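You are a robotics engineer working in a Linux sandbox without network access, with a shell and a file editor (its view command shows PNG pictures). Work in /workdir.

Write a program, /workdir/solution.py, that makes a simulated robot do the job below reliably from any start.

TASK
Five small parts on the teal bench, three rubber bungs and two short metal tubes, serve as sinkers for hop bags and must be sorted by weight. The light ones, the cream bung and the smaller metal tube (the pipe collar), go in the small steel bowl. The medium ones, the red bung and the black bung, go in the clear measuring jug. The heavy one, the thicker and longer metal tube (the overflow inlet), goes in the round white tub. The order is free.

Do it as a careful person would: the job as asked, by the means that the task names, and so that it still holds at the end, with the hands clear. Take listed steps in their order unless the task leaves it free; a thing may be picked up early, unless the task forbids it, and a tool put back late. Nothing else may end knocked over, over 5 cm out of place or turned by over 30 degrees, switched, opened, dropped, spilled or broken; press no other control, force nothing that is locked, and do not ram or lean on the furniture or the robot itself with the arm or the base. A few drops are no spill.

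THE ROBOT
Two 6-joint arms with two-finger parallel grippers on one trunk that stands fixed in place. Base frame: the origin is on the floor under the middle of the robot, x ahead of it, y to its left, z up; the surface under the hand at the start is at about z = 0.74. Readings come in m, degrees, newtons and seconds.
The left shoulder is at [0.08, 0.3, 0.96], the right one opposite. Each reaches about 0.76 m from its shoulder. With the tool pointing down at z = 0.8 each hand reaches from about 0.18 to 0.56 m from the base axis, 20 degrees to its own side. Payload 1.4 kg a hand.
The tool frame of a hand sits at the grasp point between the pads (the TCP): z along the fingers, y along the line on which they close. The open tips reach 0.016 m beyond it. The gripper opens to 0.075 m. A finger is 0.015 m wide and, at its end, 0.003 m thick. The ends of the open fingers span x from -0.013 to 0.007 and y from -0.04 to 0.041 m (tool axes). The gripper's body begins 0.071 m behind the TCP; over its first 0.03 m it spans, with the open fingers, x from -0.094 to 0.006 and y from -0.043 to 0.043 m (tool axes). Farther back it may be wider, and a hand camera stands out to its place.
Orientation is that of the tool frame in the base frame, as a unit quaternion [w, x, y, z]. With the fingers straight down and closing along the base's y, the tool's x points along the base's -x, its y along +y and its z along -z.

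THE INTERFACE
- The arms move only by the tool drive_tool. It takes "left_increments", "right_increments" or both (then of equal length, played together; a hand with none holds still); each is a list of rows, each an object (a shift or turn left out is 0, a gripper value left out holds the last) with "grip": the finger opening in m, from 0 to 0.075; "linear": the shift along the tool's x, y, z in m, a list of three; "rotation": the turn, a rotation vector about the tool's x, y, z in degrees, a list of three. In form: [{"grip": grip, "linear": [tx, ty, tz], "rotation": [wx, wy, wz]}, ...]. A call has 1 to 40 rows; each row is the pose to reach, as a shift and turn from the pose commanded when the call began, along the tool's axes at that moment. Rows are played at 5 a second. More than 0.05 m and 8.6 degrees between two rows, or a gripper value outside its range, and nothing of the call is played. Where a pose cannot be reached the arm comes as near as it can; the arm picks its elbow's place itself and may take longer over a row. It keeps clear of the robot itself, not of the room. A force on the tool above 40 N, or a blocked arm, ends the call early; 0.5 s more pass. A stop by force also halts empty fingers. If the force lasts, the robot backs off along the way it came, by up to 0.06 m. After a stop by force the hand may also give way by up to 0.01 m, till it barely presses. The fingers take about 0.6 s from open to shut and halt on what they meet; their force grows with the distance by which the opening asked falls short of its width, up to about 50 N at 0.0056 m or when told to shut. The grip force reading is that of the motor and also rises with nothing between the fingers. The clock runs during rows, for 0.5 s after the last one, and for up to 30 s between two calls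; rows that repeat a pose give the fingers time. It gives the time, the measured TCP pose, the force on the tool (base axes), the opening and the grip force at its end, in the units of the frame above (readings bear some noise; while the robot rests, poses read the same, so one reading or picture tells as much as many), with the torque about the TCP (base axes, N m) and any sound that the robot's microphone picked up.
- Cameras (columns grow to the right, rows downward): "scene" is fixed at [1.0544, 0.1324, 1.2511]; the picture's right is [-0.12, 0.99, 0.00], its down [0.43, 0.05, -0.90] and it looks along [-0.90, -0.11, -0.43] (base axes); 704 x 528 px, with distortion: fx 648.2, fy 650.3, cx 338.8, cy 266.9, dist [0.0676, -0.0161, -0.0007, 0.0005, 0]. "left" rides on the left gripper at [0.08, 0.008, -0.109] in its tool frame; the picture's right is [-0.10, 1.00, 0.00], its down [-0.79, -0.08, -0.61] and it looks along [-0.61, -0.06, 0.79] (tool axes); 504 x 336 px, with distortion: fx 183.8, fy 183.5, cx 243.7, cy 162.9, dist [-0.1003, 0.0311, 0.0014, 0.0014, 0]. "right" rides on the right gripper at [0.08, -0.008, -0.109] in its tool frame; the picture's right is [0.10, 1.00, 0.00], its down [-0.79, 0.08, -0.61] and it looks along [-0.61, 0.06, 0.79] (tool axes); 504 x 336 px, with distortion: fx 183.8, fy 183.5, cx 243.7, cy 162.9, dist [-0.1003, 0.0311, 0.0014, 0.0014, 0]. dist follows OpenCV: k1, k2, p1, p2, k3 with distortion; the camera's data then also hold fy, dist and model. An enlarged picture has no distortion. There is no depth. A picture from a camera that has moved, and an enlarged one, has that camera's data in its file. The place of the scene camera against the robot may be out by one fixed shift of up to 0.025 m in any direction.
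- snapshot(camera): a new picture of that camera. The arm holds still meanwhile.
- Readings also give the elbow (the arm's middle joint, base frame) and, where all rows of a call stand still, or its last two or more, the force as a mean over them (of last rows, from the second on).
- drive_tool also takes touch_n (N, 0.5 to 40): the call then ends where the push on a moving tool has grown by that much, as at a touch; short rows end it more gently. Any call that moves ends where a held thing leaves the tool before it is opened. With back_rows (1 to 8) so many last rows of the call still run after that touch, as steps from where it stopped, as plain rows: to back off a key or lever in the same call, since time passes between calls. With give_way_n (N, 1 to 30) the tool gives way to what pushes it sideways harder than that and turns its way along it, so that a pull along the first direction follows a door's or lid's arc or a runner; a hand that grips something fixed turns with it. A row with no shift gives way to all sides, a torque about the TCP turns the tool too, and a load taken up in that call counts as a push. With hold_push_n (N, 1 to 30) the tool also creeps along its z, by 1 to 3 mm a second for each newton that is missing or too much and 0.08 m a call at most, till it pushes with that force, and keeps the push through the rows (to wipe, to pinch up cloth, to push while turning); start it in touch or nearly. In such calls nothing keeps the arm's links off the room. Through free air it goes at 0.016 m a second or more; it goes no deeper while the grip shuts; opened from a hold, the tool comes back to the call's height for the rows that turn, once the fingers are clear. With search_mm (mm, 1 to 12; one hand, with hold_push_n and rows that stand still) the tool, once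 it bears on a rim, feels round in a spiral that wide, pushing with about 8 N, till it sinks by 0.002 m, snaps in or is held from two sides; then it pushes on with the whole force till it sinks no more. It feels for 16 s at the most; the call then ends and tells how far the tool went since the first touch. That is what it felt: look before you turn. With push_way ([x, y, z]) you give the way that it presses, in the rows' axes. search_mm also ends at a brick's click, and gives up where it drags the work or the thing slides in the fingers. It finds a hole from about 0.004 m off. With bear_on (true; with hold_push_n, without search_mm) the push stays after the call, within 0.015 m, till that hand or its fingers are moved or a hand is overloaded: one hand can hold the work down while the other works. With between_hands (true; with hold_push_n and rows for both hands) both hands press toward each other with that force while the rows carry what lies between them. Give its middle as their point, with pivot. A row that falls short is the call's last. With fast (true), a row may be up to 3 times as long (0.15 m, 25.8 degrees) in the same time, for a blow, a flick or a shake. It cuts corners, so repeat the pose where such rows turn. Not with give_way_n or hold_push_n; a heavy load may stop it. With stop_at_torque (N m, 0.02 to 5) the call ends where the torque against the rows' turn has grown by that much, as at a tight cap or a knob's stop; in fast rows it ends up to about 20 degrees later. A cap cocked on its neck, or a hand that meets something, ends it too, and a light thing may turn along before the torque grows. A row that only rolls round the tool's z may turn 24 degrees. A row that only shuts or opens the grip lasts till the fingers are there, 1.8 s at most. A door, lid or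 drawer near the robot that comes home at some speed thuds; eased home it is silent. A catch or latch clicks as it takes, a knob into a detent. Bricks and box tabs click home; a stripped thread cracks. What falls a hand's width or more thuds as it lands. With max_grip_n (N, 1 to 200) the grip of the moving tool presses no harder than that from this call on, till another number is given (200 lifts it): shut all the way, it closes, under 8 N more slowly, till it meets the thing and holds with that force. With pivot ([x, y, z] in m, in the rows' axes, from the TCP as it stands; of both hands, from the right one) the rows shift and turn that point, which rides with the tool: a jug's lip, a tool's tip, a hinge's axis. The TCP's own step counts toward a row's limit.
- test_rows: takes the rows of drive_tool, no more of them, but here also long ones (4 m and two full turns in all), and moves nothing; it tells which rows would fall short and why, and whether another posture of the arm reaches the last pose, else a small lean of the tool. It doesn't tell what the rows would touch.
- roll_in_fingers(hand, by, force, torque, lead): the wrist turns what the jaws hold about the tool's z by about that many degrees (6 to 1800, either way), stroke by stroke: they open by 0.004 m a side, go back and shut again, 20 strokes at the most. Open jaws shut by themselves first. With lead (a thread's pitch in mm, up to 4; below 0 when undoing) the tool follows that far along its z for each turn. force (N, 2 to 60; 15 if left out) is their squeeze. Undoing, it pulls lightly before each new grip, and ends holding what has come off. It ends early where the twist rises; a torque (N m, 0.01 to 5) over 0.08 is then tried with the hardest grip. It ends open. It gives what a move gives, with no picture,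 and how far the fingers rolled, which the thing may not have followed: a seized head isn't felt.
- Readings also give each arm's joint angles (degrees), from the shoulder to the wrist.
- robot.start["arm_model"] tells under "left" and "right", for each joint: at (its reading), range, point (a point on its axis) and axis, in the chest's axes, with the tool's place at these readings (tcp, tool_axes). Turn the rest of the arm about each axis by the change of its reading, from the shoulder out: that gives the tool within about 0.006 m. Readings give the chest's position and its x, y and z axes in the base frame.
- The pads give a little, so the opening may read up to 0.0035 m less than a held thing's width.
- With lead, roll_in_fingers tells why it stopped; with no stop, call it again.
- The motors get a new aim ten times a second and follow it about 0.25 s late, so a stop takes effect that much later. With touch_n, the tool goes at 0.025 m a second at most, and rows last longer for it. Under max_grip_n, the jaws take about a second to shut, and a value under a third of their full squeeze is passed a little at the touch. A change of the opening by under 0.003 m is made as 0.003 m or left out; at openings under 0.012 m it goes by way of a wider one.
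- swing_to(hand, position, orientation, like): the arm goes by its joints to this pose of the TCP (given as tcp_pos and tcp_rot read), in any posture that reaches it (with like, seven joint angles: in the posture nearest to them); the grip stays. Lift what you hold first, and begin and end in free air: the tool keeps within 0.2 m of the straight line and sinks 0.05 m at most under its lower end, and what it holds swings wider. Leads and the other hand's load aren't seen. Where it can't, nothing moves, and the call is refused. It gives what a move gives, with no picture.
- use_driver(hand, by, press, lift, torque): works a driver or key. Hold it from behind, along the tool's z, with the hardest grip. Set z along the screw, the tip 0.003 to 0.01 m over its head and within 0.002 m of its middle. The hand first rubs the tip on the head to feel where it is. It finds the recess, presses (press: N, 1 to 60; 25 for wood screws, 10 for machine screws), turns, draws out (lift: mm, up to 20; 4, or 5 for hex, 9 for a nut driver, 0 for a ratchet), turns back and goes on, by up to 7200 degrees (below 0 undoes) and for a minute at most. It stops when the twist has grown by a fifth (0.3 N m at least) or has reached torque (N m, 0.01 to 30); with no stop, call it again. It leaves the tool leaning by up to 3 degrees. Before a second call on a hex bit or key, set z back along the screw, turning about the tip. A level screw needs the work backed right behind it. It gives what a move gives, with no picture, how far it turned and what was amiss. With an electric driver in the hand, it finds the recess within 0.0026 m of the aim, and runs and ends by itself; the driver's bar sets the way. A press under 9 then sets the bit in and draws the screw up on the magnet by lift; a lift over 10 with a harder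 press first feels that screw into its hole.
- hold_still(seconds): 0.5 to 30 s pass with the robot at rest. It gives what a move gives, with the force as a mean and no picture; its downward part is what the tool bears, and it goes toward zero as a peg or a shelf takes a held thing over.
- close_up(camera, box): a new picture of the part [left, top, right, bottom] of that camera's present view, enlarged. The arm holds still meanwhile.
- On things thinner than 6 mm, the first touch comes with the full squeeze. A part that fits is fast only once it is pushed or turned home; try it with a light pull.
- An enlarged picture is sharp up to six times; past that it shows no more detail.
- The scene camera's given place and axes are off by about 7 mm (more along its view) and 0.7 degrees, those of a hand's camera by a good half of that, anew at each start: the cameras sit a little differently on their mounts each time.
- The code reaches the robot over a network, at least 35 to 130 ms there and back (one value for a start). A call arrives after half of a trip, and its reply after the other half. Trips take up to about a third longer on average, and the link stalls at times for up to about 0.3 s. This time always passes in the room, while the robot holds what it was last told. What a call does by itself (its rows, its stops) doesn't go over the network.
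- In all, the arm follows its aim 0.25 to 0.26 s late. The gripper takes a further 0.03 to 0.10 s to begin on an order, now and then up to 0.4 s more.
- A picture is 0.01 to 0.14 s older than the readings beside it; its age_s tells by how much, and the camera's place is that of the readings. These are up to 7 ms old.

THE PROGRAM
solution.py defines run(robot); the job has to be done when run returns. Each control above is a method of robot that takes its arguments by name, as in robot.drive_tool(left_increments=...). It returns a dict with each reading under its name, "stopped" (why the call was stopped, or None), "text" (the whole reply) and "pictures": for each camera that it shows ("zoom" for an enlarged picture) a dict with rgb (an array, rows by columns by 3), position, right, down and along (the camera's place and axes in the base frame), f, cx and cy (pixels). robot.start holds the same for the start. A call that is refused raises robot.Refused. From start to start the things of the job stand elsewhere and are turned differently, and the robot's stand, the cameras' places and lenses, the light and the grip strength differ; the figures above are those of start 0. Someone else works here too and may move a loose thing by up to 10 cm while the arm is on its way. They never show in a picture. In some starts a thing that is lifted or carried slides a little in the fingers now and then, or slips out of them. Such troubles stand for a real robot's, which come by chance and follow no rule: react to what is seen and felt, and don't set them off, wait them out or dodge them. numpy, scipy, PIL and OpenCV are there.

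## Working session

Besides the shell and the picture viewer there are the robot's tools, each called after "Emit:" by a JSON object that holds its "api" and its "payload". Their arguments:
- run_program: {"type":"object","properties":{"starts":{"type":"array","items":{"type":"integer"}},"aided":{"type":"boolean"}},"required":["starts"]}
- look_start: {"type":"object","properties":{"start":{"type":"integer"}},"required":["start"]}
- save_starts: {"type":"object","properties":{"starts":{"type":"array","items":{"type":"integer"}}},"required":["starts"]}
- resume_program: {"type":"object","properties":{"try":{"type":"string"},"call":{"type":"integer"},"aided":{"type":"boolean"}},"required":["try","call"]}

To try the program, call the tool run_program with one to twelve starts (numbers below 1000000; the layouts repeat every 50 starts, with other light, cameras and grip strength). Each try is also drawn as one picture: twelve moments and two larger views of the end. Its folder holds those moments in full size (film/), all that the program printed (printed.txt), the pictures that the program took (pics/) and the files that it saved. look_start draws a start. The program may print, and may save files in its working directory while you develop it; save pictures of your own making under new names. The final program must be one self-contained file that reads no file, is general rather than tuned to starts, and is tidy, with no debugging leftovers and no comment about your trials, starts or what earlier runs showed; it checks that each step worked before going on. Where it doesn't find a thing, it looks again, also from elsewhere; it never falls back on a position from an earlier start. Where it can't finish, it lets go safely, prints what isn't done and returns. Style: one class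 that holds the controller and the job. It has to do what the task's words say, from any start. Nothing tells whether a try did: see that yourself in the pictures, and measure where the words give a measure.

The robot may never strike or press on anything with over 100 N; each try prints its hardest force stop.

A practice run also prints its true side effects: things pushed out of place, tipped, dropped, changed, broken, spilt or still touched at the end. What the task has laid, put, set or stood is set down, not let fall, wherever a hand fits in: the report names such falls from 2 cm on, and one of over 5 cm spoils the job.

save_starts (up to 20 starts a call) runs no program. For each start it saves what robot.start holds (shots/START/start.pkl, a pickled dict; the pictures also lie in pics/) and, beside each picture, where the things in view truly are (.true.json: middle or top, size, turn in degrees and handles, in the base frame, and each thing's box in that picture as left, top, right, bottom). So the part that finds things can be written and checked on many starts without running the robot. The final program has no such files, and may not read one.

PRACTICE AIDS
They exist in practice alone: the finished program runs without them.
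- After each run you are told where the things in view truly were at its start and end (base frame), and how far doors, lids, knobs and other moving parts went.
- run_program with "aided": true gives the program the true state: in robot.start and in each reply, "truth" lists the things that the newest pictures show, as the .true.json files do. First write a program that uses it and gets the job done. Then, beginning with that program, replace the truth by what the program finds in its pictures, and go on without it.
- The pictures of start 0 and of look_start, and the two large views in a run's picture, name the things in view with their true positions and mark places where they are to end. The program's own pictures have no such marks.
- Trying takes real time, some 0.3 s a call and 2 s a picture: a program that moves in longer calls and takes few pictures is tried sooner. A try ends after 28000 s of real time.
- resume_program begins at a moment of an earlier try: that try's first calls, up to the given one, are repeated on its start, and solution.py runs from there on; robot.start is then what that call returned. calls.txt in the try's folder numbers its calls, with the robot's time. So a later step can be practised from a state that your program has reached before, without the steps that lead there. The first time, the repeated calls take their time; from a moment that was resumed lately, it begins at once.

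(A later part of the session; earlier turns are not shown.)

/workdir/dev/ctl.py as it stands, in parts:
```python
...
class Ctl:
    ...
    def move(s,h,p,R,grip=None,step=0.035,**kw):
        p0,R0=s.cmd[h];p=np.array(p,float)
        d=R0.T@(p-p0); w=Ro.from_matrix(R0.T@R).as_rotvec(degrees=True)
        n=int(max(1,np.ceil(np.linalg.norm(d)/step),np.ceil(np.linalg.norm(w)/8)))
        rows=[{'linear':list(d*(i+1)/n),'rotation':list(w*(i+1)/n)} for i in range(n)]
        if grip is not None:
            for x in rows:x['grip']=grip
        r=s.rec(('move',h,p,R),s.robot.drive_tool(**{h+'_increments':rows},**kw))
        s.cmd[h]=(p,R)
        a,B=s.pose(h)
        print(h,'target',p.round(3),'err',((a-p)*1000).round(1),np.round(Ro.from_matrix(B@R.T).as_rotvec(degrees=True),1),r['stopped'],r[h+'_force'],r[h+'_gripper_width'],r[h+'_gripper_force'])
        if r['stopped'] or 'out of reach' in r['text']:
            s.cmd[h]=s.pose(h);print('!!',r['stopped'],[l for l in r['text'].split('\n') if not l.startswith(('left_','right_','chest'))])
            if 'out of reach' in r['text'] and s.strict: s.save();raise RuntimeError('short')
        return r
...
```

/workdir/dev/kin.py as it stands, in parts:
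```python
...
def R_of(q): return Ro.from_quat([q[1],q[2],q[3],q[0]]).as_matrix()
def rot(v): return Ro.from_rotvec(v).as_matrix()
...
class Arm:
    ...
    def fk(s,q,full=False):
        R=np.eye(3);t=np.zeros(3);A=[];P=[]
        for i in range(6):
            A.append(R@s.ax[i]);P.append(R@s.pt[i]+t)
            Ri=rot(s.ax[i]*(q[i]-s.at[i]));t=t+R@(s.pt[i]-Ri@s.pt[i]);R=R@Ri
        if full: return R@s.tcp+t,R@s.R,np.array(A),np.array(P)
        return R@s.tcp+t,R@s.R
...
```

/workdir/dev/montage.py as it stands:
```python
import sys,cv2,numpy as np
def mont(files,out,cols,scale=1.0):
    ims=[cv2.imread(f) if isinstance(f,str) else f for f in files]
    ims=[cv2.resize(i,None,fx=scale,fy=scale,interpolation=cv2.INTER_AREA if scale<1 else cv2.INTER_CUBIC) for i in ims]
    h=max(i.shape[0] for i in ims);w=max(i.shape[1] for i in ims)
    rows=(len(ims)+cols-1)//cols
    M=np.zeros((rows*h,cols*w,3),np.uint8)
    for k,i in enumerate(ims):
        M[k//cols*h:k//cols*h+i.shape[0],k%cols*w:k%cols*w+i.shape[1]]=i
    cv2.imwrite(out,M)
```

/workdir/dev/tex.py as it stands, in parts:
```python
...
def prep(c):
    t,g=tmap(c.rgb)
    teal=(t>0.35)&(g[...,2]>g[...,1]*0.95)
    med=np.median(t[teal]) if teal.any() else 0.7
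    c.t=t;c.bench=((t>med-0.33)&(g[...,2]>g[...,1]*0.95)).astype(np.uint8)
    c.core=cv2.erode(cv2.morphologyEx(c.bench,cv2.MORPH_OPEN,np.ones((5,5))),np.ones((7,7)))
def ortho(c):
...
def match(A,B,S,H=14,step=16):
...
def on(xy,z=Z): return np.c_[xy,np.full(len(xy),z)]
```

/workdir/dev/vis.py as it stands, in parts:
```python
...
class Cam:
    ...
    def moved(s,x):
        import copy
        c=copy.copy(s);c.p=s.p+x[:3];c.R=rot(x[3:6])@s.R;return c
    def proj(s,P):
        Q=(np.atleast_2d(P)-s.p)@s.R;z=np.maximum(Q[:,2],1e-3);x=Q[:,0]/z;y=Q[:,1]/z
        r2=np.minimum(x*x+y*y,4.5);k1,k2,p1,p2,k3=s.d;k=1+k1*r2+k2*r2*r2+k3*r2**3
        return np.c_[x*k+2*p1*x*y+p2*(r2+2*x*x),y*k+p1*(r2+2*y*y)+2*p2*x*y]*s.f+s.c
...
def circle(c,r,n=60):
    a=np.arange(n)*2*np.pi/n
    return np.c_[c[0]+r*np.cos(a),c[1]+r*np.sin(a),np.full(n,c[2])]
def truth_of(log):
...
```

View /workdir/dev/m0.png

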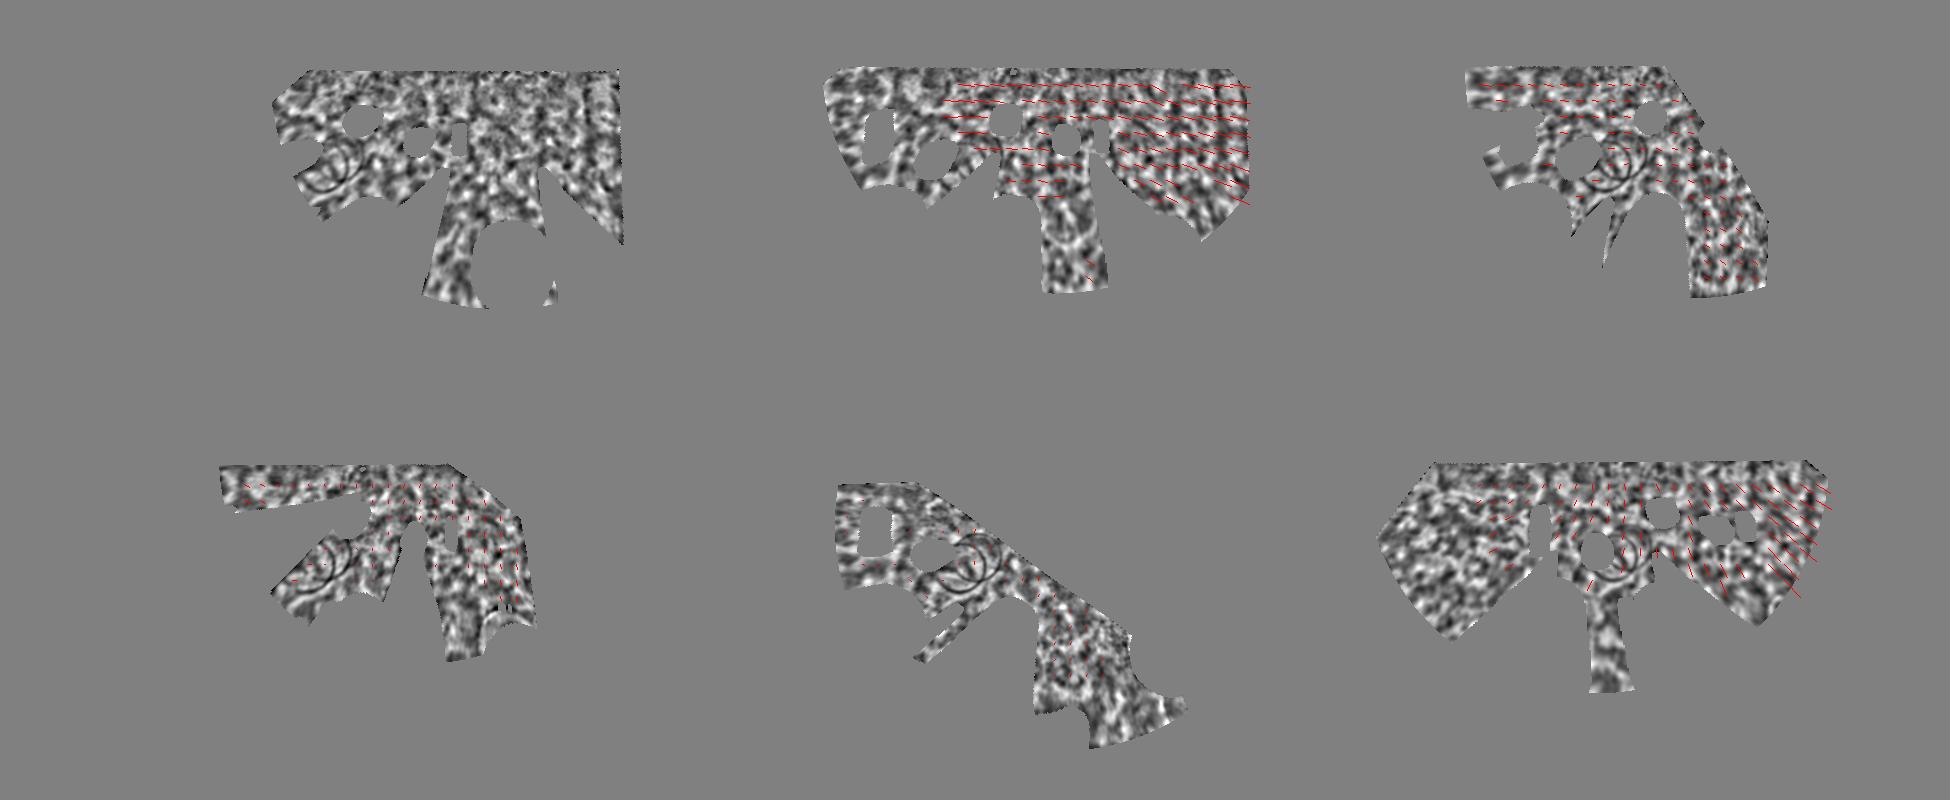

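```bash
cd /workdir/dev; cat > ba.py <<'E'
from tex import *
import sys,time
def skew(v):
    S=np.zeros((len(v),3,3));S[:,0,1]=-v[:,2];S[:,0,2]=v[:,1];S[:,1,0]=v[:,2];S[:,1,2]=-v[:,0];S[:,2,0]=-v[:,1];S[:,2,1]=v[:,0];return S
def pair_terms(ci,cj,a,b):
    # a,b unit rays in camera frames
    da=a@ci.R.T;s=(Z-ci.p[2])/da[:,2];P=ci.p+da*s[:,None]
    M=np.eye(3)-da[:,:,None]*np.array([0,0,1.])/da[:,2,None,None]
    Ji=np.concatenate([M,-M@skew(P-ci.p)],2)
    V=P-cj.p;n=np.linalg.norm(V,axis=1);u=V/n[:,None];db=b@cj.R.T
    N=(np.eye(3)-u[:,:,None]*u[:,None,:])/n[:,None,None]
    r=u-db
    return r,N@Ji,np.concatenate([-N,skew(db)],2)
def unit(c,P):
    d=(P-c.p)@c.R;return d/np.linalg.norm(d,axis=1)[:,None]
def solve(cams,read,M,extra=None,it=8,sp=0.01,sr=0.06):
    n=len(cams)
    for k in range(it):
        H=np.zeros((6*n,6*n));g=np.zeros(6*n);allr=[]
        for i,c in enumerate(cams):
            e=np.r_[c.p-read[i].p,Ro.from_matrix(c.R@read[i].R.T).as_rotvec()];w=np.array([sp]*3+[sr]*3)**-2.
            H[6*i:6*i+6,6*i:6*i+6]+=np.diag(w);g[6*i:6*i+6]+=w*e
        sig=0.004*max(1,8/2**k)
        for i,j,a,b in M:
            r,Ji,Jj=pair_terms(cams[i],cams[j],a,b);e=np.linalg.norm(r,axis=1);allr.append(e)
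            w=1/sig**2/(1+(e/sig)**2)**2
            J=np.concatenate([Ji,Jj],2);idx=np.r_[6*i:6*i+6,6*j:6*j+6]
            Jw=J*w[:,None,None]
            H[np.ix_(idx,idx)]+=Jw.reshape(-1,12).T@J.reshape(-1,12);g[idx]+=Jw.reshape(-1,12).T@r.ravel()
        d=-np.linalg.solve(H,g)
        cams=[c.moved(d[6*i:6*i+6]) for i,c in enumerate(cams)]
    return cams,np.concatenate(allr)
def run_ba(read):
    for c in read: prep(c)
    cams=list(read)
    for S in (25,6,3):
        O=[ortho(c) for c in cams];M=[]
        for i in range(len(cams)):
            for j in range(i):
                if (O[i][1]*O[j][1]).sum()<3000: continue
                m=match(O[i],O[j],S,step=20)
                if len(m)>6: M.append((i,j,unit(cams[i],on(m[:,:2])),unit(cams[j],on(m[:,2:4]))))
        cams,e=solve(cams,read,M,it=8)
        print(S,len(M),len(e),np.percentile(e*184,[50,90]))
    return cams
def anchor(cams,T):
    # red/cream top centroids
    obs={}
    for n in ('red','cream'):
        P=np.array(T[n]['centre']);P[2]=0.768;L=[]
        for c in cams:
            d=P-c.p
            if d[2]/np.linalg.norm(d)>-0.85 or d@c.R[:,2]/np.linalg.norm(d)<0.75: continue
            g=np.arange(-0.04,0.04,0.0005);X,Y=np.meshgrid(P[0]+g,P[1]+g,indexing='ij')
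            uv=c.proj(np.c_[X.ravel(),Y.ravel(),np.full(X.size,0.768)]).astype(np.float32).reshape(*X.shape,2)
            im=cv2.remap(c.rgb[...,0].astype(np.float32),uv,None,cv2.INTER_LINEAR)
            hi=np.percentile(im,95);m=im>(hi+np.percentile(im,40))/2+0.1*hi
            A=m.sum()*0.0005**2;r=np.sqrt(A/np.pi);r0={'red':.021,'cream':.018}[n]
            if abs(r-r0)<0.0015: L.append([X[m].mean(),Y[m].mean(),r])
        L=np.array(L);print(n,len(L),(np.median(L,0)-[*P[:2],0])*1000,L.std(0)*1000);obs[n]=(np.median(L,0)[:2],P[:2])
    z=lambda v:v[0]+1j*v[1]
    k=(z(obs['red'][1])-z(obs['cream'][1]))/(z(obs['red'][0])-z(obs['cream'][0]));t=z(obs['red'][1])-k*z(obs['red'][0])
    print('scale',abs(k),'yaw',np.degrees(np.angle(k)))
    out=[]
    for c in cams:
        p=k*z(c.p)+t;out.append(c.moved(np.r_[p.real-c.p[0],p.imag-c.p[1],(c.p[2]-Z)*(abs(k)-1),0,0,np.angle(k)]))
    return out
if __name__=='__main__':
  for d in sys.argv[1:]:
    log=pickle.load(open(d+'/log.pkl','rb'));T=truth_of(log)
    read=[];meta=[];last=None
    for t,r in log:
        if 'left_tcp_pos' in r: last=r
        if t[0]=='snap' and t[1]!='scene': read.append(Cam(r['pictures'][t[1]]));meta.append((t[1],{k:v for k,v in last.items() if k not in('pictures','truth')}))
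    cams=run_ba(read);cams=anchor(cams,T);cams=anchor(cams,T)
    pickle.dump([(h,r,a.p,a.R,b.p,b.R) for (h,r),a,b in zip(meta,read,cams)],open(d+'/ba.pkl','wb'))
E
time python3 ba.py ../runs/006_start16 ../runs/006_start7 ../runs/006_start20
python3 -c "
from kin import *
np.set_printoptions(suppress=True,precision=1,linewidth=200)
for h,r,p0,R0,p1,R1 in pickle.load(open('../runs/006_start16/ba.pkl','rb')):
    t=np.array(r[h+'_tcp_pos']);Rt=R_of(r[h+'_tcp_rot']);t1=p1+R1@R0.T@(t-p0)
    w=Ro.from_matrix(R1@R0.T).as_rotvec(degrees=True)
    print(h[0],np.array(r[h+'_joint angles'])[[0,1,3,4,5,6]].round(0),'dTCP',(t1-t)*1000,'w',w,'tool: d',Rt.T@(t1-t)*1000,Rt.T@w)
"
```

```text
25 1486 49927 [0.31688974 0.93165148]
6 1500 53502 [0.21958551 0.65791613]
3 1490 53285 [0.2186121  0.67533363]
red 8 [-0.56983788 -2.3525132  20.73924381] [0.50085712 0.57926535 0.39162162]
cream 14 [-3.13740534 -2.73379603 17.96458835] [0.12228792 0.09282427 0.04651045]
scale 1.0001123132169205 yaw -0.6300733169065293
red 8 [-7.33306430e-03  9.39653396e-03  2.07392430e+01] [0.48647048 0.59321899 0.38805907]
cream 14 [7.63353594e-03 5.16980856e-03 1.79623734e+01] [0.12265196 0.09593984 0.04380099]
scale 1.0000260773956084 yaw 0.003466770395715548
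25 1482 42988 [0.31956008 0.96193132]
6 1518 52974 [0.22273811 0.61791363]
3 1511 49699 [0.22383848 0.62653636]
red 16 [ 2.86407117  1.5616843  20.66524215] [0.2244661  0.12577793 0.0562633 ]
cream 15 [ 1.78521127  3.70213282 18.12884325] [0.1412947  0.18427976 0.02772834]
scale 0.9923948318974927 yaw -0.31971169104881486
red 17 [-5.65324258e-02  9.20533534e-03  2.05329356e+01] [0.80071409 0.13946076 0.17413389]
cream 15 [-1.07975460e-01 -1.20127482e-02  1.79878292e+01] [0.14519312 0.21824046 0.02630236]
scale 1.0001167359078436 yaw -0.010710260470562175
25 1358 36095 [0.25821691 0.74479049]
6 1488 47227 [0.16349542 0.51103513]
3 1491 45911 [0.15839385 0.51349078]
red 0 [nan nan nan] nan
l [  0.  10. 101.  70.  90.   0.] dTCP [-1.3 -0.3  3.3] w [-0.2  3.6  0.3] tool: d [ 1.3 -0.3 -3.3] [ 0.2  3.6 -0.3]
l [ 19.   8. 103.  70.  90.  19.] dTCP [-0.3  5.6  3.2] w [1.4 3.5 0.4] tool: d [ 0.3  5.6 -3.2] [-1.4  3.5 -0.5]
l [35. 16. 92. 71. 90. 35.] dTCP [2.4 9.9 2.3] w [2.6 2.8 0.5] tool: d [-2.4  9.9 -2.4] [-2.6  2.8 -0.5]
l [46. 32. 70. 78. 90. 46.] dTCP [ 5.6 12.2  0.6] w [3.5 2.2 0.5] tool: d [-5.5 12.2 -0.7] [-3.5  2.2 -0.5]
l [49. 35. 65. 80. 90. 19.] dTCP [ 5.7 14.   1.1] w [3.6 2.  0.6] tool: d [ 1.9 15.  -1.2] [-2.1  3.5 -0.6]
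l [51. 22. 85. 59. 90.  2.] dTCP [ 4.6 16.8 -3.6] w [3.9 2.3 0.6] tool: d [10.4 14.4  1.1] [-0.9  4.4 -0.4]
l [40. 28. 78. 83. 90.  0.] dTCP [3.6 9.7 5.7] w [2.8 2.3 0.2] tool: d [ 4.5  9.7 -5.1] [-0.6  3.6 -0.3]
l [40. 15. 83. 78. 90.  0.] dTCP [ 0.8 12.2  1.3] w [3.  2.6 0.3] tool: d [ 7.1  9.9 -1.8] [-0.7  3.9 -0.2]
l [ 44.  17.  96.  67.  90. -35.] dTCP [ 4.2 14.8  2.7] w [3.2 2.5 0.6] tool: d [13.7  6.8 -2.8] [ 1.9  3.6 -0.6]
l [40. 19. 94. 68. 90. -1.] dTCP [ 1.8 11.3  2.9] w [2.9 2.6 0.2] tool: d [ 6.   9.8 -2.9] [-0.6  3.9 -0.2]
l [35. 18. 96. 67. 90. 35.] dTCP [1.5 9.2 2.1] w [2.8 2.8 0.2] tool: d [-1.3  9.2 -2. ] [-2.8  2.8 -0.2]
l [ 32.  13. 102.  66.  90.  72.] dTCP [1.4 8.1 0.9] w [2.6 3.2 0.2] tool: d [-6.2  5.3 -0.9] [-4.1  0.8 -0.2]
l [35. 17. 96. 66. 90. 36.] dTCP [ 2.4 10.3  2.1] w [2.8 2.8 0.6] tool: d [-2.5 10.3 -2.1] [-2.8  2.8 -0.6]
l [40. 19. 94. 67. 90.  0.] dTCP [ 3.  12.8  3. ] w [2.9 2.6 0.6] tool: d [ 5.9 11.8 -3. ] [-0.6  3.9 -0.6]
l [ 41.  22. 110.  47.  90.  10.] dTCP [ 3.2 14.   2.7] w [3.  2.5 0.5] tool: d [ 4.3 13.7 -2.8] [-1.3  3.7 -0.5]
l [ 21.  12. 126.  43.  90.  20.] dTCP [-0.5  6.1  3.2] w [1.7 3.4 0.2] tool: d [ 0.6  6.1 -3.1] [-1.6  3.4 -0.2]
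l [52. 36. 88. 55. 90. 13.] dTCP [ 7.1 16.3  1.7] w [3.7 1.9 0.5] tool: d [ 4.9 17.  -1.8] [-1.6  3.8 -0.5]
l [50. 36. 64. 80. 90. 10.] dTCP [ 4.9 13.1  1.3] w [3.6 2.  0.3] tool: d [ 4.6 13.2 -1.4] [-1.5  3.9 -0.3]
l [31. 24. 83. 59. 90.  1.] dTCP [-1.2 10.3 -1.9] w [2.6 3.4 0.4] tool: d [6.5 8.4 0.3] [-0.6  4.3 -0.2]
l [32. 28. 74. 52. 91.  2.] dTCP [-1.1 13.  -5.4] w [2.6 3.2 0.5] tool: d [ 9.  10.7  1.8] [-0.8  4.1 -0.2]
l [30. 30. 73. 42. 90. -0.] dTCP [-2.5  9.9 -9.4] w [2.5 3.5 0.3] tool: d [11.3  7.3  3.6] [-0.5  4.3  0. ]
l [14. 25. 78. 62. 90. -1.] dTCP [-3.5  5.8 -1.7] w [1.1 4.  0.4] tool: d [5.2 4.6 0.4] [-0.1  4.1 -0.4]
l [ 0. 25. 81. 74. 90. -0.] dTCP [-1.4 -0.6  3.9] w [-0.1  3.9  0.2] tool: d [ 1.4 -0.6 -3.9] [ 0.2  3.9 -0.2]
l [  0.  10. 100.  70.  90.  -0.] dTCP [-1.3 -0.1  3.6] w [-0.1  3.7  0.3] tool: d [ 1.4 -0.1 -3.6] [ 0.1  3.7 -0.3]
l [  0.  10. 100.  70.  90.  -0.] dTCP [-1.6 -1.2  3.4] w [-0.   3.7  0.2] tool: d [ 1.6 -1.2 -3.4] [ 0.1  3.7 -0.2]
l [  0.  10. 100.  70.  90.  -0.] dTCP [-1.6 -0.9  3.5] w [-0.1  3.7  0.2] tool: d [ 1.6 -0.9 -3.5] [ 0.1  3.7 -0.2]
l [  0.  10. 100.  70.  90.  -0.] dTCP [-1.7 -0.7  3.4] w [-0.1  3.7  0.2] tool: d [ 1.7 -0.7 -3.4] [ 0.2  3.7 -0.2]
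l [  0.  10. 100.  70.  90.   0.] dTCP [-1.3 -0.9  3.4] w [-0.1  3.7  0.3] tool: d [ 1.3 -0.9 -3.4] [ 0.1  3.7 -0.3]
r [ -0.  10. 101.  69.  90.  -0.] dTCP [ 4.4  3.7 -3.6] w [ 2.9 -3.3 -0.5] tool: d [-4.4  3.8  3.6] [-2.9 -3.3  0.5]
r [ 19.   7. 104.  69.  90.  19.] dTCP [ 2.3  8.1 -2.8] w [ 3.5 -2.1 -0.4] tool: d [-2.4  8.1  2.8] [-3.5 -2.1  0.4]
r [35. 16. 92. 71. 90. 35.] dTCP [-0.1  9.6 -2.6] w [ 3.7 -1.  -0.5] tool: d [0.  9.6 2.7] [-3.7 -1.   0.5]
r [46. 32. 70. 78. 90. 46.] dTCP [-0.9 10.7 -3.8] w [ 3.6 -0.2 -0.5] tool: d [ 0.9 10.6  3.9] [-3.6 -0.2  0.5]
r [49. 35. 65. 80. 90. 19.] dTCP [-3.5 12.4 -4.8] w [ 3.4  0.  -0.6] tool: d [-3.1 12.5  4.9] [-3.  -1.7  0.6]
r [51. 21. 86. 58. 90.  2.] dTCP [-5.2 12.7 -1.7] w [3.1 0.1 0.2] tool: d [-5.6 12.2  3.3] [-2.1 -2.3  0.3]
r [40. 28. 79. 83. 90.  0.] dTCP [-4.9 13.8 -7.8] w [ 3.7 -1.  -0.8] tool: d [-6.4 13.8  6.8] [-2.3 -3.2  0.4]
r [40. 14. 83. 77. 90. -0.] dTCP [-4.8 13.9 -2.6] w [ 3.5 -0.7 -0.1] tool: d [-5.  13.7  3.1] [-2.2 -2.8  0.3]
r [ 44.  17.  96.  67.  90. -35.] dTCP [-7.6 11.9 -4.4] w [ 3.4 -0.3 -0.6] tool: d [-10.3   9.6   4.4] [-0.3 -3.4  0.6]
r [40. 19. 94. 67. 90. -0.] dTCP [-4.7 13.3 -4.1] w [ 3.5 -0.6 -0.2] tool: d [-5.1 13.2  4.1] [-2.2 -2.7  0.2]
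r [36. 18. 95. 67. 90. 35.] dTCP [-1.  10.8 -3. ] w [ 3.6 -0.9 -0.2] tool: d [ 0.9 10.8  2.9] [-3.6 -1.   0.2]
r [ 32.  13. 102.  65.  90.  72.] dTCP [-0.2  7.2 -1.6] w [ 3.7 -1.3 -0.1] tool: d [4.7 5.5 1.5] [-3.7  1.3  0.1]
r [35. 17. 96. 66. 90. 35.] dTCP [ 0.3  9.3 -2.7] w [ 3.6 -1.  -0.5] tool: d [-0.2  9.3  2.7] [-3.7 -1.   0.6]
r [40. 19. 94. 67. 90.  0.] dTCP [-3.6 11.9 -4.2] w [ 3.5 -0.7 -0.6] tool: d [-4.8 11.5  4.2] [-2.2 -2.8  0.6]
r [ 40.  22. 110.  47.  90.  10.] dTCP [-2.  10.7 -3.5] w [ 3.5 -0.7 -0.5] tool: d [-3.5 10.2  3.6] [-2.7 -2.3  0.6]
r [ 21.  12. 126.  43.  90.  21.] dTCP [ 1.8  8.8 -2.3] w [ 3.5 -2.  -0.2] tool: d [-1.9  8.8  2.2] [-3.5 -2.   0.2]
r [52. 36. 88. 55. 90. 13.] dTCP [-3.6 10.6 -5.6] w [ 3.5  0.2 -0.5] tool: d [-3.9 10.5  5.6] [-2.9 -2.   0.5]
r [51. 36. 64. 80. 90. 10.] dTCP [-5.9 13.9 -6.2] w [ 3.4  0.1 -0.2] tool: d [-4.5 14.4  6.2] [-2.6 -2.1  0.2]
r [31. 24. 83. 59. 90.  1.] dTCP [-2.1 10.8  0. ] w [ 3.2 -1.4  0.3] tool: d [-3.4 10.4  0.9] [-2.1 -2.8  0.2]
r [33. 29. 74. 53. 91.  2.] dTCP [-1.7  8.   2.2] w [ 3.1 -1.3  0.7] tool: d [-3.2  7.8 -0.9] [-2.1 -2.7  0.2]
r [30. 29. 73. 42. 90. -0.] dTCP [-2.9  8.9  5.7] w [ 2.7 -1.6  1.3] tool: d [-4.9  9.2 -3.5] [-1.9 -2.7 -0.2]
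r [15. 26. 77. 62. 90. -0.] dTCP [1.4 7.6 1.1] w [ 3.1 -2.1  0.4] tool: d [-3.5  7.  -0.3] [-2.4 -2.8  0.2]
r [ 0. 25. 80. 74. 90.  0.] dTCP [ 2.8  4.4 -3.5] w [ 3.  -3.4 -0.3] tool: d [-2.7  4.4  3.6] [-3.  -3.4  0.3]
r [  0.  10. 101.  70.  90.   0.] dTCP [ 3.8  5.2 -3.5] w [ 3.  -3.2 -0.2] tool: d [-3.8  5.2  3.5] [-3.  -3.2  0.2]
r [  0.  10. 101.  70.  90.  -0.] dTCP [ 3.8  5.  -3.5] w [ 3.  -3.2 -0.2] tool: d [-3.8  4.9  3.6] [-3.  -3.2  0.2]
r [  0.  10. 101.  70.  90.  -0.] dTCP [ 3.7  5.  -3.5] w [ 3.  -3.2 -0.2] tool: d [-3.8  5.   3.5] [-3.  -3.2  0.2]
r [  0.  10. 101.  70.  90.  -0.] dTCP [ 3.9  5.1 -3.4] w [ 3.  -3.2 -0.2] tool: d [-3.9  5.   3.4] [-3.  -3.2  0.2]
r [  0.  10. 101.  70.  90.  -0.] dTCP [ 3.8  5.  -3.5] w [ 3.  -3.2 -0.2] tool: d [-3.8  5.   3.5] [-3.  -3.2  0.2]
numpy/_core/fromnumeric.py:3860: RuntimeWarning: Mean of empty slice.
  return _methods._mean(a, axis=axis, dtype=dtype,
numpy/_core/_methods.py:144: RuntimeWarning: invalid value encountered in scalar divide
  ret = ret.dtype.type(ret / rcount)
numpy/_core/_methods.py:222: RuntimeWarning: Degrees of freedom <= 0 for slice
  ret = _var(a, axis=axis, dtype=dtype, out=out, ddof=ddof,
numpy/_core/_methods.py:180: RuntimeWarning: invalid value encountered in divide
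  arrmean = um.true_divide(arrmean, div, out=arrmean,
numpy/_core/_methods.py:214: RuntimeWarning: invalid value encountered in scalar divide
  ret = ret.dtype.type(ret / rcount)
Traceback (most recent call last):
  File "/workdir/dev/ba.py", line 75, in <module>
    cams=run_ba(read);cams=anchor(cams,T);cams=anchor(cams,T)
                           ~~~~~~^^^^^^^^
  File "/workdir/dev/ba.py", line 60, in anchor
    L=np.array(L);print(n,len(L),(np.median(L,0)-[*P[:2],0])*1000,L.std(0)*1000);obs[n]=(np.median(L,0)[:2],P[:2])
                                                                                         ~~~~~~~~~~~~~~^^^^
IndexError: invalid index to scalar variable.

real	1m57.205s
user	2m12.327s
sys	0m1.392s
```

```bash
cd /workdir/dev; sed -i 's/if abs(r-r0)<0.0015/if abs(r-r0)<0.002/; s/m=im>(hi+np.percentile(im,40))\/2+0.1\*hi/m=im>(hi+np.percentile(im,40))\/2+0.04*hi/' ba.py; export OMP_NUM_THREADS=1 OPENBLAS_NUM_THREADS=1; python3 ba.py ../runs/006_start20 2>&1 | tail -6; cat > fit.py <<'E'
from kin import *
import sys
np.set_printoptions(suppress=True,precision=2,linewidth=200)
for d in sys.argv[1:]:
    B=pickle.load(open(d+'/ba.pkl','rb'));start=pickle.load(open(d+'/log.pkl','rb'))[0][1]
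    arms={h:Arm(start,h) for h in('left','right')}
    for mode in (0,1):
        def res(x):
            out=[]
            G=x[:4]
            for h,r,p0,R0,p1,R1 in B:
                y=x[4:][(h=='right')*15:][:15];A=arms[h]
                q=np.radians(r[h+'_joint angles'])[A.k]
                t,R,ax,pt=A.fk(q,True)
                dq=y[:6].copy()
                lever=np.cross(ax,t-pt)[:,2]
                dq[1:4]+=mode*y[12:15]*lever[1:4]
                t2,R2=A.fk(q+dq)
                mp=R.T@(p0-t)+y[6:9];mR=rot(y[9:12])@R.T@R0
                p=t2+R2@mp;Rc=R2@mR
                c0=np.array([0.35,0,Z]);g=rot([0,0,G[2]]);pp=g@(p1-c0)*(1+G[3])+c0+[G[0],G[1],0]
                w=Ro.from_matrix(g@R1@Rc.T).as_rotvec()
                out.append(np.r_[(pp-p)*1000,np.degrees(w)*5])
            pri=np.r_[G/[0.001,0.001,0.005,0.005],x[4:]/np.tile([0.1]*6+[0.005]*3+[0.01]*3+[0.2]*3,2)]
            return np.r_[np.ravel(out),pri*0.5]
        Z=0.74
        s=least_squares(res,np.zeros(34));e=s.fun[:-34].reshape(-1,6)
        print(d,mode,'rms mm',e[:,:3].std(0),'deg',e[:,3:].std(0)/5,'G',s.x[:4]*1000)
        for k in (0,1):
            y=s.x[4+15*k:][:15];print('   dq',np.degrees(y[:6]),'mount',y[6:9]*1000,np.degrees(y[9:12]),'sag',np.degrees(y[12:]))
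E
python3 fit.py ../runs/006_start16 ../runs/006_start7 ../runs/006_start20
```

```text
    cams=run_ba(read);cams=anchor(cams,T);cams=anchor(cams,T)
                           ~~~~~~^^^^^^^^
  File "/workdir/dev/ba.py", line 60, in anchor
    L=np.array(L);print(n,len(L),(np.median(L,0)-[*P[:2],0])*1000,L.std(0)*1000);obs[n]=(np.median(L,0)[:2],P[:2])
                                                                                         ~~~~~~~~~~~~~~^^^^
IndexError: invalid index to scalar variable.
../runs/006_start16 0 rms mm [0.99 0.76 0.62] deg [0.33 0.18 0.15] G [-0.37 13.33 45.19  1.14]
   dq [-2.98  0.46  0.42  3.39  0.46 -0.01] mount [ 1.23 -1.29 -3.39] [ 0.12 -0.36  0.04] sag [-0.  0.  0.]
   dq [ 1.67  0.07  0.46 -3.24 -2.42 -0.29] mount [-4.13  1.37  0.3 ] [-0.15 -0.15 -0.23] sag [0. 0. 0.]
../runs/006_start16 1 rms mm [0.95 0.74 0.5 ] deg [0.32 0.13 0.15] G [-0.8  13.4  45.06  0.58]
   dq [-2.95  0.3   0.32  3.83  0.42  0.02] mount [ 1.47 -1.18 -1.94] [ 0.08 -0.39  0.05] sag [-0.42  0.7  -5.16]
   dq [ 1.7  -0.61  1.2  -2.99 -2.42 -0.26] mount [-4.09  1.49  1.03] [-0.14 -0.16 -0.23] sag [-1.93  3.58 -4.57]
../runs/006_start7 0 rms mm [0.98 0.76 0.62] deg [0.38 0.14 0.13] G [ 12.52  -3.42 -21.4    7.09]
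   dq [ 0.77  0.97 -1.1  -3.34 -0.38 -5.88] mount [ 0.74 -2.42 -5.06] [0.21 0.29 0.22] sag [-0.  0.  0.]
   dq [-1.28  0.21  0.15 -1.49 -0.26 -2.26] mount [-1.12 -0.23  0.61] [-0.13 -0.29 -0.12] sag [0. 0. 0.]
../runs/006_start7 1 rms mm [0.87 0.74 0.63] deg [0.36 0.14 0.13] G [ 12.63  -3.46 -21.38   8.52]
   dq [ 0.77  0.17  0.17 -3.16 -0.36 -5.88] mount [ 0.88 -2.3  -5.43] [0.23 0.27 0.22] sag [-2.72  6.16 -4.04]
   dq [-1.28 -0.49  0.87 -1.19 -0.26 -2.29] mount [-1.04 -0.42  0.89] [-0.13 -0.3  -0.1 ] sag [-2.19  3.99 -4.18]Traceback (most recent call last):
  File "/workdir/dev/fit.py", line 5, in <module>
    B=pickle.load(open(d+'/ba.pkl','rb'));start=pickle.load(open(d+'/log.pkl','rb'))[0][1]
                  ~~~~^^^^^^^^^^^^^^^^^^
FileNotFoundError: [Errno 2] No such file or directory: '../runs/006_start20/ba.pkl'
```

```bash
cd /workdir/dev; export OMP_NUM_THREADS=1 OPENBLAS_NUM_THREADS=1; cat > fit.py <<'E'
from kin import *
import sys
np.set_printoptions(suppress=True,precision=2,linewidth=200)
for d in sys.argv[1:]:
    B=pickle.load(open(d+'/ba.pkl','rb'));start=pickle.load(open(d+'/log.pkl','rb'))[0][1]
    for hh in ('left','right'):
      A=Arm(start,hh)
      for mode in ((0,0,0),(1,0,0),(1,1,0),(1,1,1)):
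        def res(y):
            out=[]
            for h,r,p0,R0,p1,R1 in B:
                if h!=hh: continue
                q=np.radians(r[h+'_joint angles'])[A.k]
                t,R,ax,pt=A.fk(q,True)
                dq=y[:6].copy()
                lever=np.cross(ax,t-pt)[:,2]
                dq[1:4]+=mode[2]*y[12:15]*lever[1:4]
                t2,R2=A.fk(q+dq)
                mp=R.T@(p0-t)+y[6:9];mR=rot(y[9:12])@R.T@R0
                p=t2+R2@mp;Rc=R2@mR
                g=rot(mode[1]*np.r_[y[18:20],0]);p=g@(p-A.pt[0])+A.pt[0]+mode[0]*y[15:18];Rc=g@Rc
                w=Ro.from_matrix(R1@Rc.T).as_rotvec()
                out.append(np.r_[(p1-p)*1000,np.degrees(w)*5])
            pri=y/np.array([0.1]*6+[0.005]*3+[0.01]*3+[0.2]*3+[0.03]*3+[0.05]*2)
            return np.r_[np.ravel(out),pri*0.3]
        s=least_squares(res,np.zeros(20));e=s.fun[:-20].reshape(-1,6);y=s.x
        print(d[-7:],hh,mode,'rms mm',e[:,:3].std(0),'deg',e[:,3:].std(0)/5)
        print('   dq',np.degrees(y[:6]),'mount',y[6:9]*1000,np.degrees(y[9:12]),'sag',np.degrees(y[12:15]),'base',y[15:18]*1000,np.degrees(y[18:]))
E
python3 fit.py ../runs/006_start16 ../runs/006_start7
```

```text
start16 left (0, 0, 0) rms mm [1.44 3.91 1.12] deg [0.3  0.24 0.16]
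   dq [-1.39  2.25 -1.93  3.97  0.43 -1.35] mount [-2.7  -3.6  -3.51] [ 0.09 -0.4  -0.31] sag [0. 0. 0.] base [0. 0. 0.] [0. 0.]
start16 left (1, 0, 0) rms mm [0.65 0.62 0.57] deg [0.34 0.17 0.15]
   dq [-0.21  0.15  0.25  3.85  0.44  0.17] mount [ 1.34 -1.3  -5.61] [ 0.1  -0.34  0.03] sag [ 0.  0. -0.] base [15.26 -0.1  -5.14] [0. 0.]
start16 left (1, 1, 0) rms mm [0.5  0.5  0.31] deg [0.12 0.15 0.15]
   dq [-0.14  0.66  0.68  3.67 -0.01  0.21] mount [ 1.57 -1.04 -6.52] [ 0.01 -0.1   0.01] sag [ 0. -0.  0.] base [18.31  0.02 -6.75] [-0.1  -1.13]
start16 left (1, 1, 1) rms mm [0.49 0.51 0.27] deg [0.06 0.09 0.15]
   dq [-0.14  0.5   0.71  3.81  0.02  0.24] mount [ 1.73 -1.05 -4.45] [-0.02 -0.13  0.03] sag [-0.69  0.35 -3.93] base [18.38 -0.12 -4.75] [-0.18 -1.12]
start16 right (0, 0, 0) rms mm [1.55 3.36 1.66] deg [0.39 0.19 0.15]
   dq [ 0.14 -1.62  2.82 -3.97 -2.25  1.62] mount [-0.68 -1.52 -0.28] [-0.19 -0.11 -1.11] sag [0. 0. 0.] base [0. 0. 0.] [0. 0.]
start16 right (1, 0, 0) rms mm [0.8  0.82 0.65] deg [0.33 0.18 0.15]
   dq [-0.86  0.19  0.08 -3.02 -2.43 -0.35] mount [-4.53  2.46  0.09] [-0.12 -0.13 -0.11] sag [ 0.  0. -0.] base [-14.04  -1.42  -1.51] [0. 0.]
start16 right (1, 1, 0) rms mm [0.66 0.65 0.62] deg [0.07 0.13 0.16]
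   dq [-0.84  0.62  0.43 -3.19 -3.03 -0.15] mount [-4.45  1.94 -0.77] [-0.06  0.15 -0.22] sag [ 0.  0. -0.] base [-11.34  -2.    -3.16] [-0.13 -1.11]
start16 right (1, 1, 1) rms mm [0.66 0.65 0.56] deg [0.06 0.12 0.16]
   dq [-0.83  0.3   0.61 -3.04 -2.99 -0.15] mount [-4.48  1.97 -0.12] [-0.04  0.14 -0.21] sag [-0.93  0.98 -2.15] base [-11.24  -1.91  -2.98] [-0.07 -1.1 ]
_start7 left (0, 0, 0) rms mm [2.24 4.34 1.64] deg [0.34 0.17 0.14]
   dq [ 1.15 -1.18  2.06 -4.41 -0.18 -3.31] mount [ 4.89 -1.59 -4.72] [0.21 0.36 1.22] sag [0. 0. 0.] base [0. 0. 0.] [0. 0.]
_start7 left (1, 0, 0) rms mm [0.53 0.47 0.67] deg [0.18 0.11 0.14]
   dq [-0.65  0.73 -0.29 -3.82 -0.39 -6.11] mount [ 0.37 -2.21 -5.07] [0.23 0.21 0.18] sag [ 0. -0. -0.] base [-18.05  -6.43  -0.21] [0. 0.]
_start7 left (1, 1, 0) rms mm [0.49 0.45 0.47] deg [0.08 0.09 0.14]
   dq [-0.65  0.9  -0.13 -3.89 -0.76 -6.09] mount [ 0.38 -2.11 -5.55] [0.22 0.36 0.16] sag [ 0.  0. -0.] base [-16.64  -5.94  -1.14] [ 0.15 -0.56]
_start7 left (1, 1, 1) rms mm [0.49 0.44 0.47] deg [0.06 0.09 0.14]
   dq [-0.63  0.66  0.06 -3.75 -0.72 -6.07] mount [ 0.39 -2.1  -5.34] [0.21 0.35 0.16] sag [-0.71  1.11 -1.72] base [-16.56  -6.02  -1.33] [ 0.11 -0.54]
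_start7 right (0, 0, 0) rms mm [1.28 1.08 0.8 ] deg [0.51 0.15 0.12]
   dq [ 0.18 -0.68  1.79 -2.19 -0.22 -2.3 ] mount [-0.07 -0.2   0.69] [-0.16 -0.35  0.15] sag [0. 0. 0.] base [0. 0. 0.] [0. 0.]
_start7 right (1, 0, 0) rms mm [0.73 0.7  0.68] deg [0.5  0.15 0.12]
   dq [-0.18 -0.28  0.46 -1.25 -0.26 -2.31] mount [-1.62 -1.3  -2.41] [-0.15 -0.35 -0.19] sag [0. 0. 0.] base [-4.52  0.92 -6.71] [0. 0.]
_start7 right (1, 1, 0) rms mm [0.59 0.45 0.74] deg [0.1  0.12 0.14]
   dq [-0.13  0.51  1.01 -1.53 -0.95 -2.3 ] mount [-1.32 -1.48 -3.76] [-0.04  0.01 -0.1 ] sag [ 0. -0. -0.] base [-0.56  0.63 -8.92] [ 0.09 -1.63]
_start7 right (1, 1, 1) rms mm [0.61 0.45 0.65] deg [0.08 0.12 0.13]
   dq [-0.1   0.06  1.14 -1.39 -0.9  -2.28] mount [-1.52 -1.46 -3.43] [-0.02  0.01 -0.1 ] sag [-1.23  0.7  -1.34] base [-0.44  0.74 -9.18] [ 0.18 -1.62]
```

```bash
cd /workdir/dev; cat > shape.py <<'E'
from tex import *
from montage import mont
def load(d):
    log=pickle.load(open(d+'/log.pkl','rb'));T=truth_of(log)
    cams=[Cam(r['pictures'][t[1]]) for t,r in log if t[0]=='snap' and t[1]!='scene']
    for c,b in zip(cams,pickle.load(open(d+'/ba.pkl','rb'))): c.p=b[4];c.R=b[5]
    return cams,T
def crop(c,P,half,curves,size=330):
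    # virtual pinhole looking at P
    z=P-c.p;dist=np.linalg.norm(z);z/=dist;x=np.cross(z,[0,0,1.]);x/=np.linalg.norm(x);y=np.cross(z,x)
    g=(np.arange(size)-size/2)/size*2*half;X,Y=np.meshgrid(g,g)
    uv=c.proj(P+X.reshape(-1,1)*x+Y.reshape(-1,1)*y).astype(np.float32).reshape(size,size,2)
    im=cv2.remap(c.rgb[...,::-1],uv,None,cv2.INTER_CUBIC)
    for C in curves:
        d=C-c.p;u=np.c_[d@x,d@y]/(d@z)[:,None]*dist/(2*half)*size+size/2
        for a in u: cv2.circle(im,(int(round(a[0])),int(round(a[1]))),1,(0,255,255),-1)
    return im
if __name__=='__main__':
    cams,T=load('../runs/006_start16');ims=[]
    S={'jug':([(0.06,0.885),(0.048,0.74)],0.12,(18,19,20,46,47,48)),'tub':([(0.077,0.825),(0.07,0.74)],0.11,(2,8,20,45,48,49)),'bowl':([(0.0595,0.786),(0.027,0.743)],0.08,(0,8,20,21,22,15)),'black':([(0.024,0.768),(0.02,0.74)],0.04,(0,13,14,15,41,43))}
    for n,(prof,half,idx) in S.items():
        P=np.array(T[n]['centre'])
        for i in idx: ims.append(crop(cams[i],P,half,[circle([*P[:2],z],r,24) for r,z in prof]))
    mont(ims,'m0.png',6)
E
python3 shape.py
```

```text
(no output)
```

View /workdir/dev/m0.png

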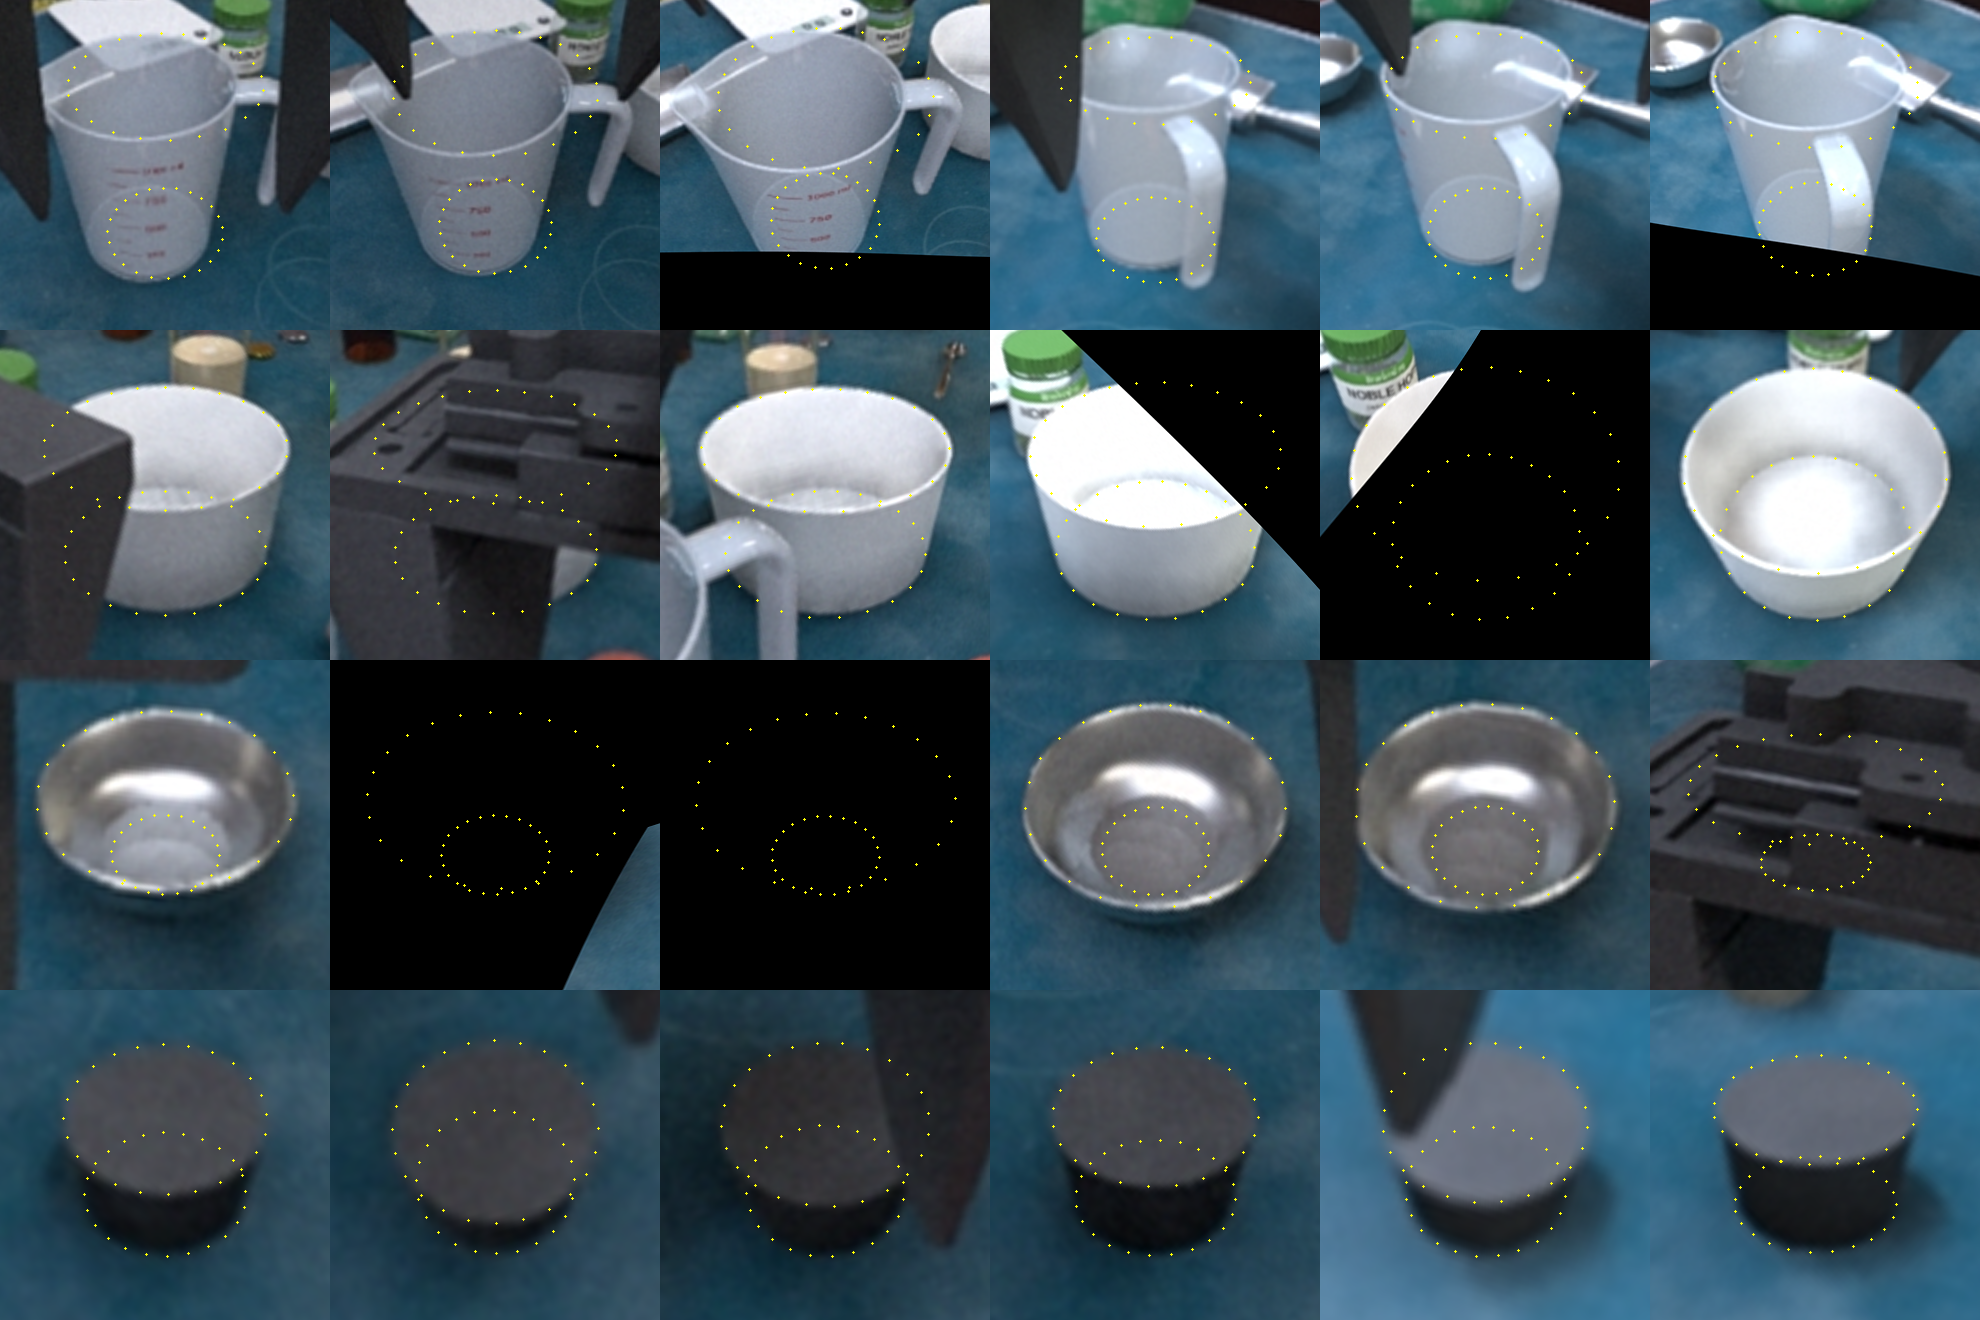

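```bash
cd /workdir/dev; cat > handvis.py <<'E'
from tex import *
from montage import mont
def edges(w):
    E=[]
    for s in (1,-1):
        prof=[(0.016,0.005,-0.008,0.003),(-0.018,0.007,-0.042,0.010),(-0.034,0.007,-0.064,0.016),(-0.047,0.007,-0.094,0.024),(-0.060,0.007,-0.094,0.024)]
        L=[[(xr,s*w/2,z) for z,xr,xf,t in prof],[(xr,s*(w/2+t),z) for z,xr,xf,t in prof],[(xf,s*w/2,z) for z,xr,xf,t in prof],[(xf,s*(w/2+t*0.7),z) for z,xr,xf,t in prof]]
        E+=L
        for k in (0,3,4): E.append([L[0][k],L[1][k],L[3][k],L[2][k],L[0][k]])
    for z in (-0.068,-0.082): E.append([(0.006,0.043,z),(0.006,-0.043,z),(-0.094,-0.043,z),(-0.094,0.043,z),(0.006,0.043,z)])
    a=np.linspace(0,2*np.pi,17)
    for z in (-0.082,-0.14,-0.19): E.append(np.c_[-0.044+0.029*np.cos(a),0.029*np.sin(a),a*0+z])
    E.append([(-0.015,0,-0.12),(0.09,0,-0.12)])
    return [np.array(e) for e in E]
def overlay(c,t,R,w,S=1,extra=[]):
    im=cv2.resize((255*(c.rgb[...,::-1]/255.)**0.6).astype(np.uint8),None,fx=S,fy=S,interpolation=cv2.INTER_CUBIC)
    for e in edges(w)+extra:
        e=np.concatenate([np.linspace(a,b,8) for a,b in zip(e[:-1],e[1:])])
        P=t+e@R.T;P=P[(P-c.p)@c.R[:,2]>0.01]
        if len(P): cv2.polylines(im,[((c.proj(P)+0.5)*S).astype(np.int32)],False,(0,255,255),1)
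    return im
if __name__=='__main__':
    log=pickle.load(open('../runs/006_start7/log.pkl','rb'));ims=[];sn=[]
    for t,r in log:
        if 'left_tcp_pos' in r: last=r
        if t[0]=='snap': sn.append((t[1],Cam(r['pictures'][t[1]]),last))
    for i in (28+24,28+26,28+27):
        h,c,r=sn[i];ims.append(overlay(c,np.array(r[h+'_tcp_pos']),R_of(r[h+'_tcp_rot']),r[h+'_gripper_width'],2)[220:,170:-170])
    log=pickle.load(open('../runs/003_start6/log.pkl','rb'));k=0
    for t,r in log:
        if 'left_tcp_pos' in r: last=r
        if t=='zoom' and k<6:
            k+=1
            if k in(1,3,6): ims.append(overlay(Cam(r['pictures']['zoom']),np.array(last['left_tcp_pos']),R_of(last['left_tcp_rot']),last['left_gripper_width'])[:,:668])
    mont(ims,'m0.png',3)
E
python3 handvis.py
```

```text
(no output)
```

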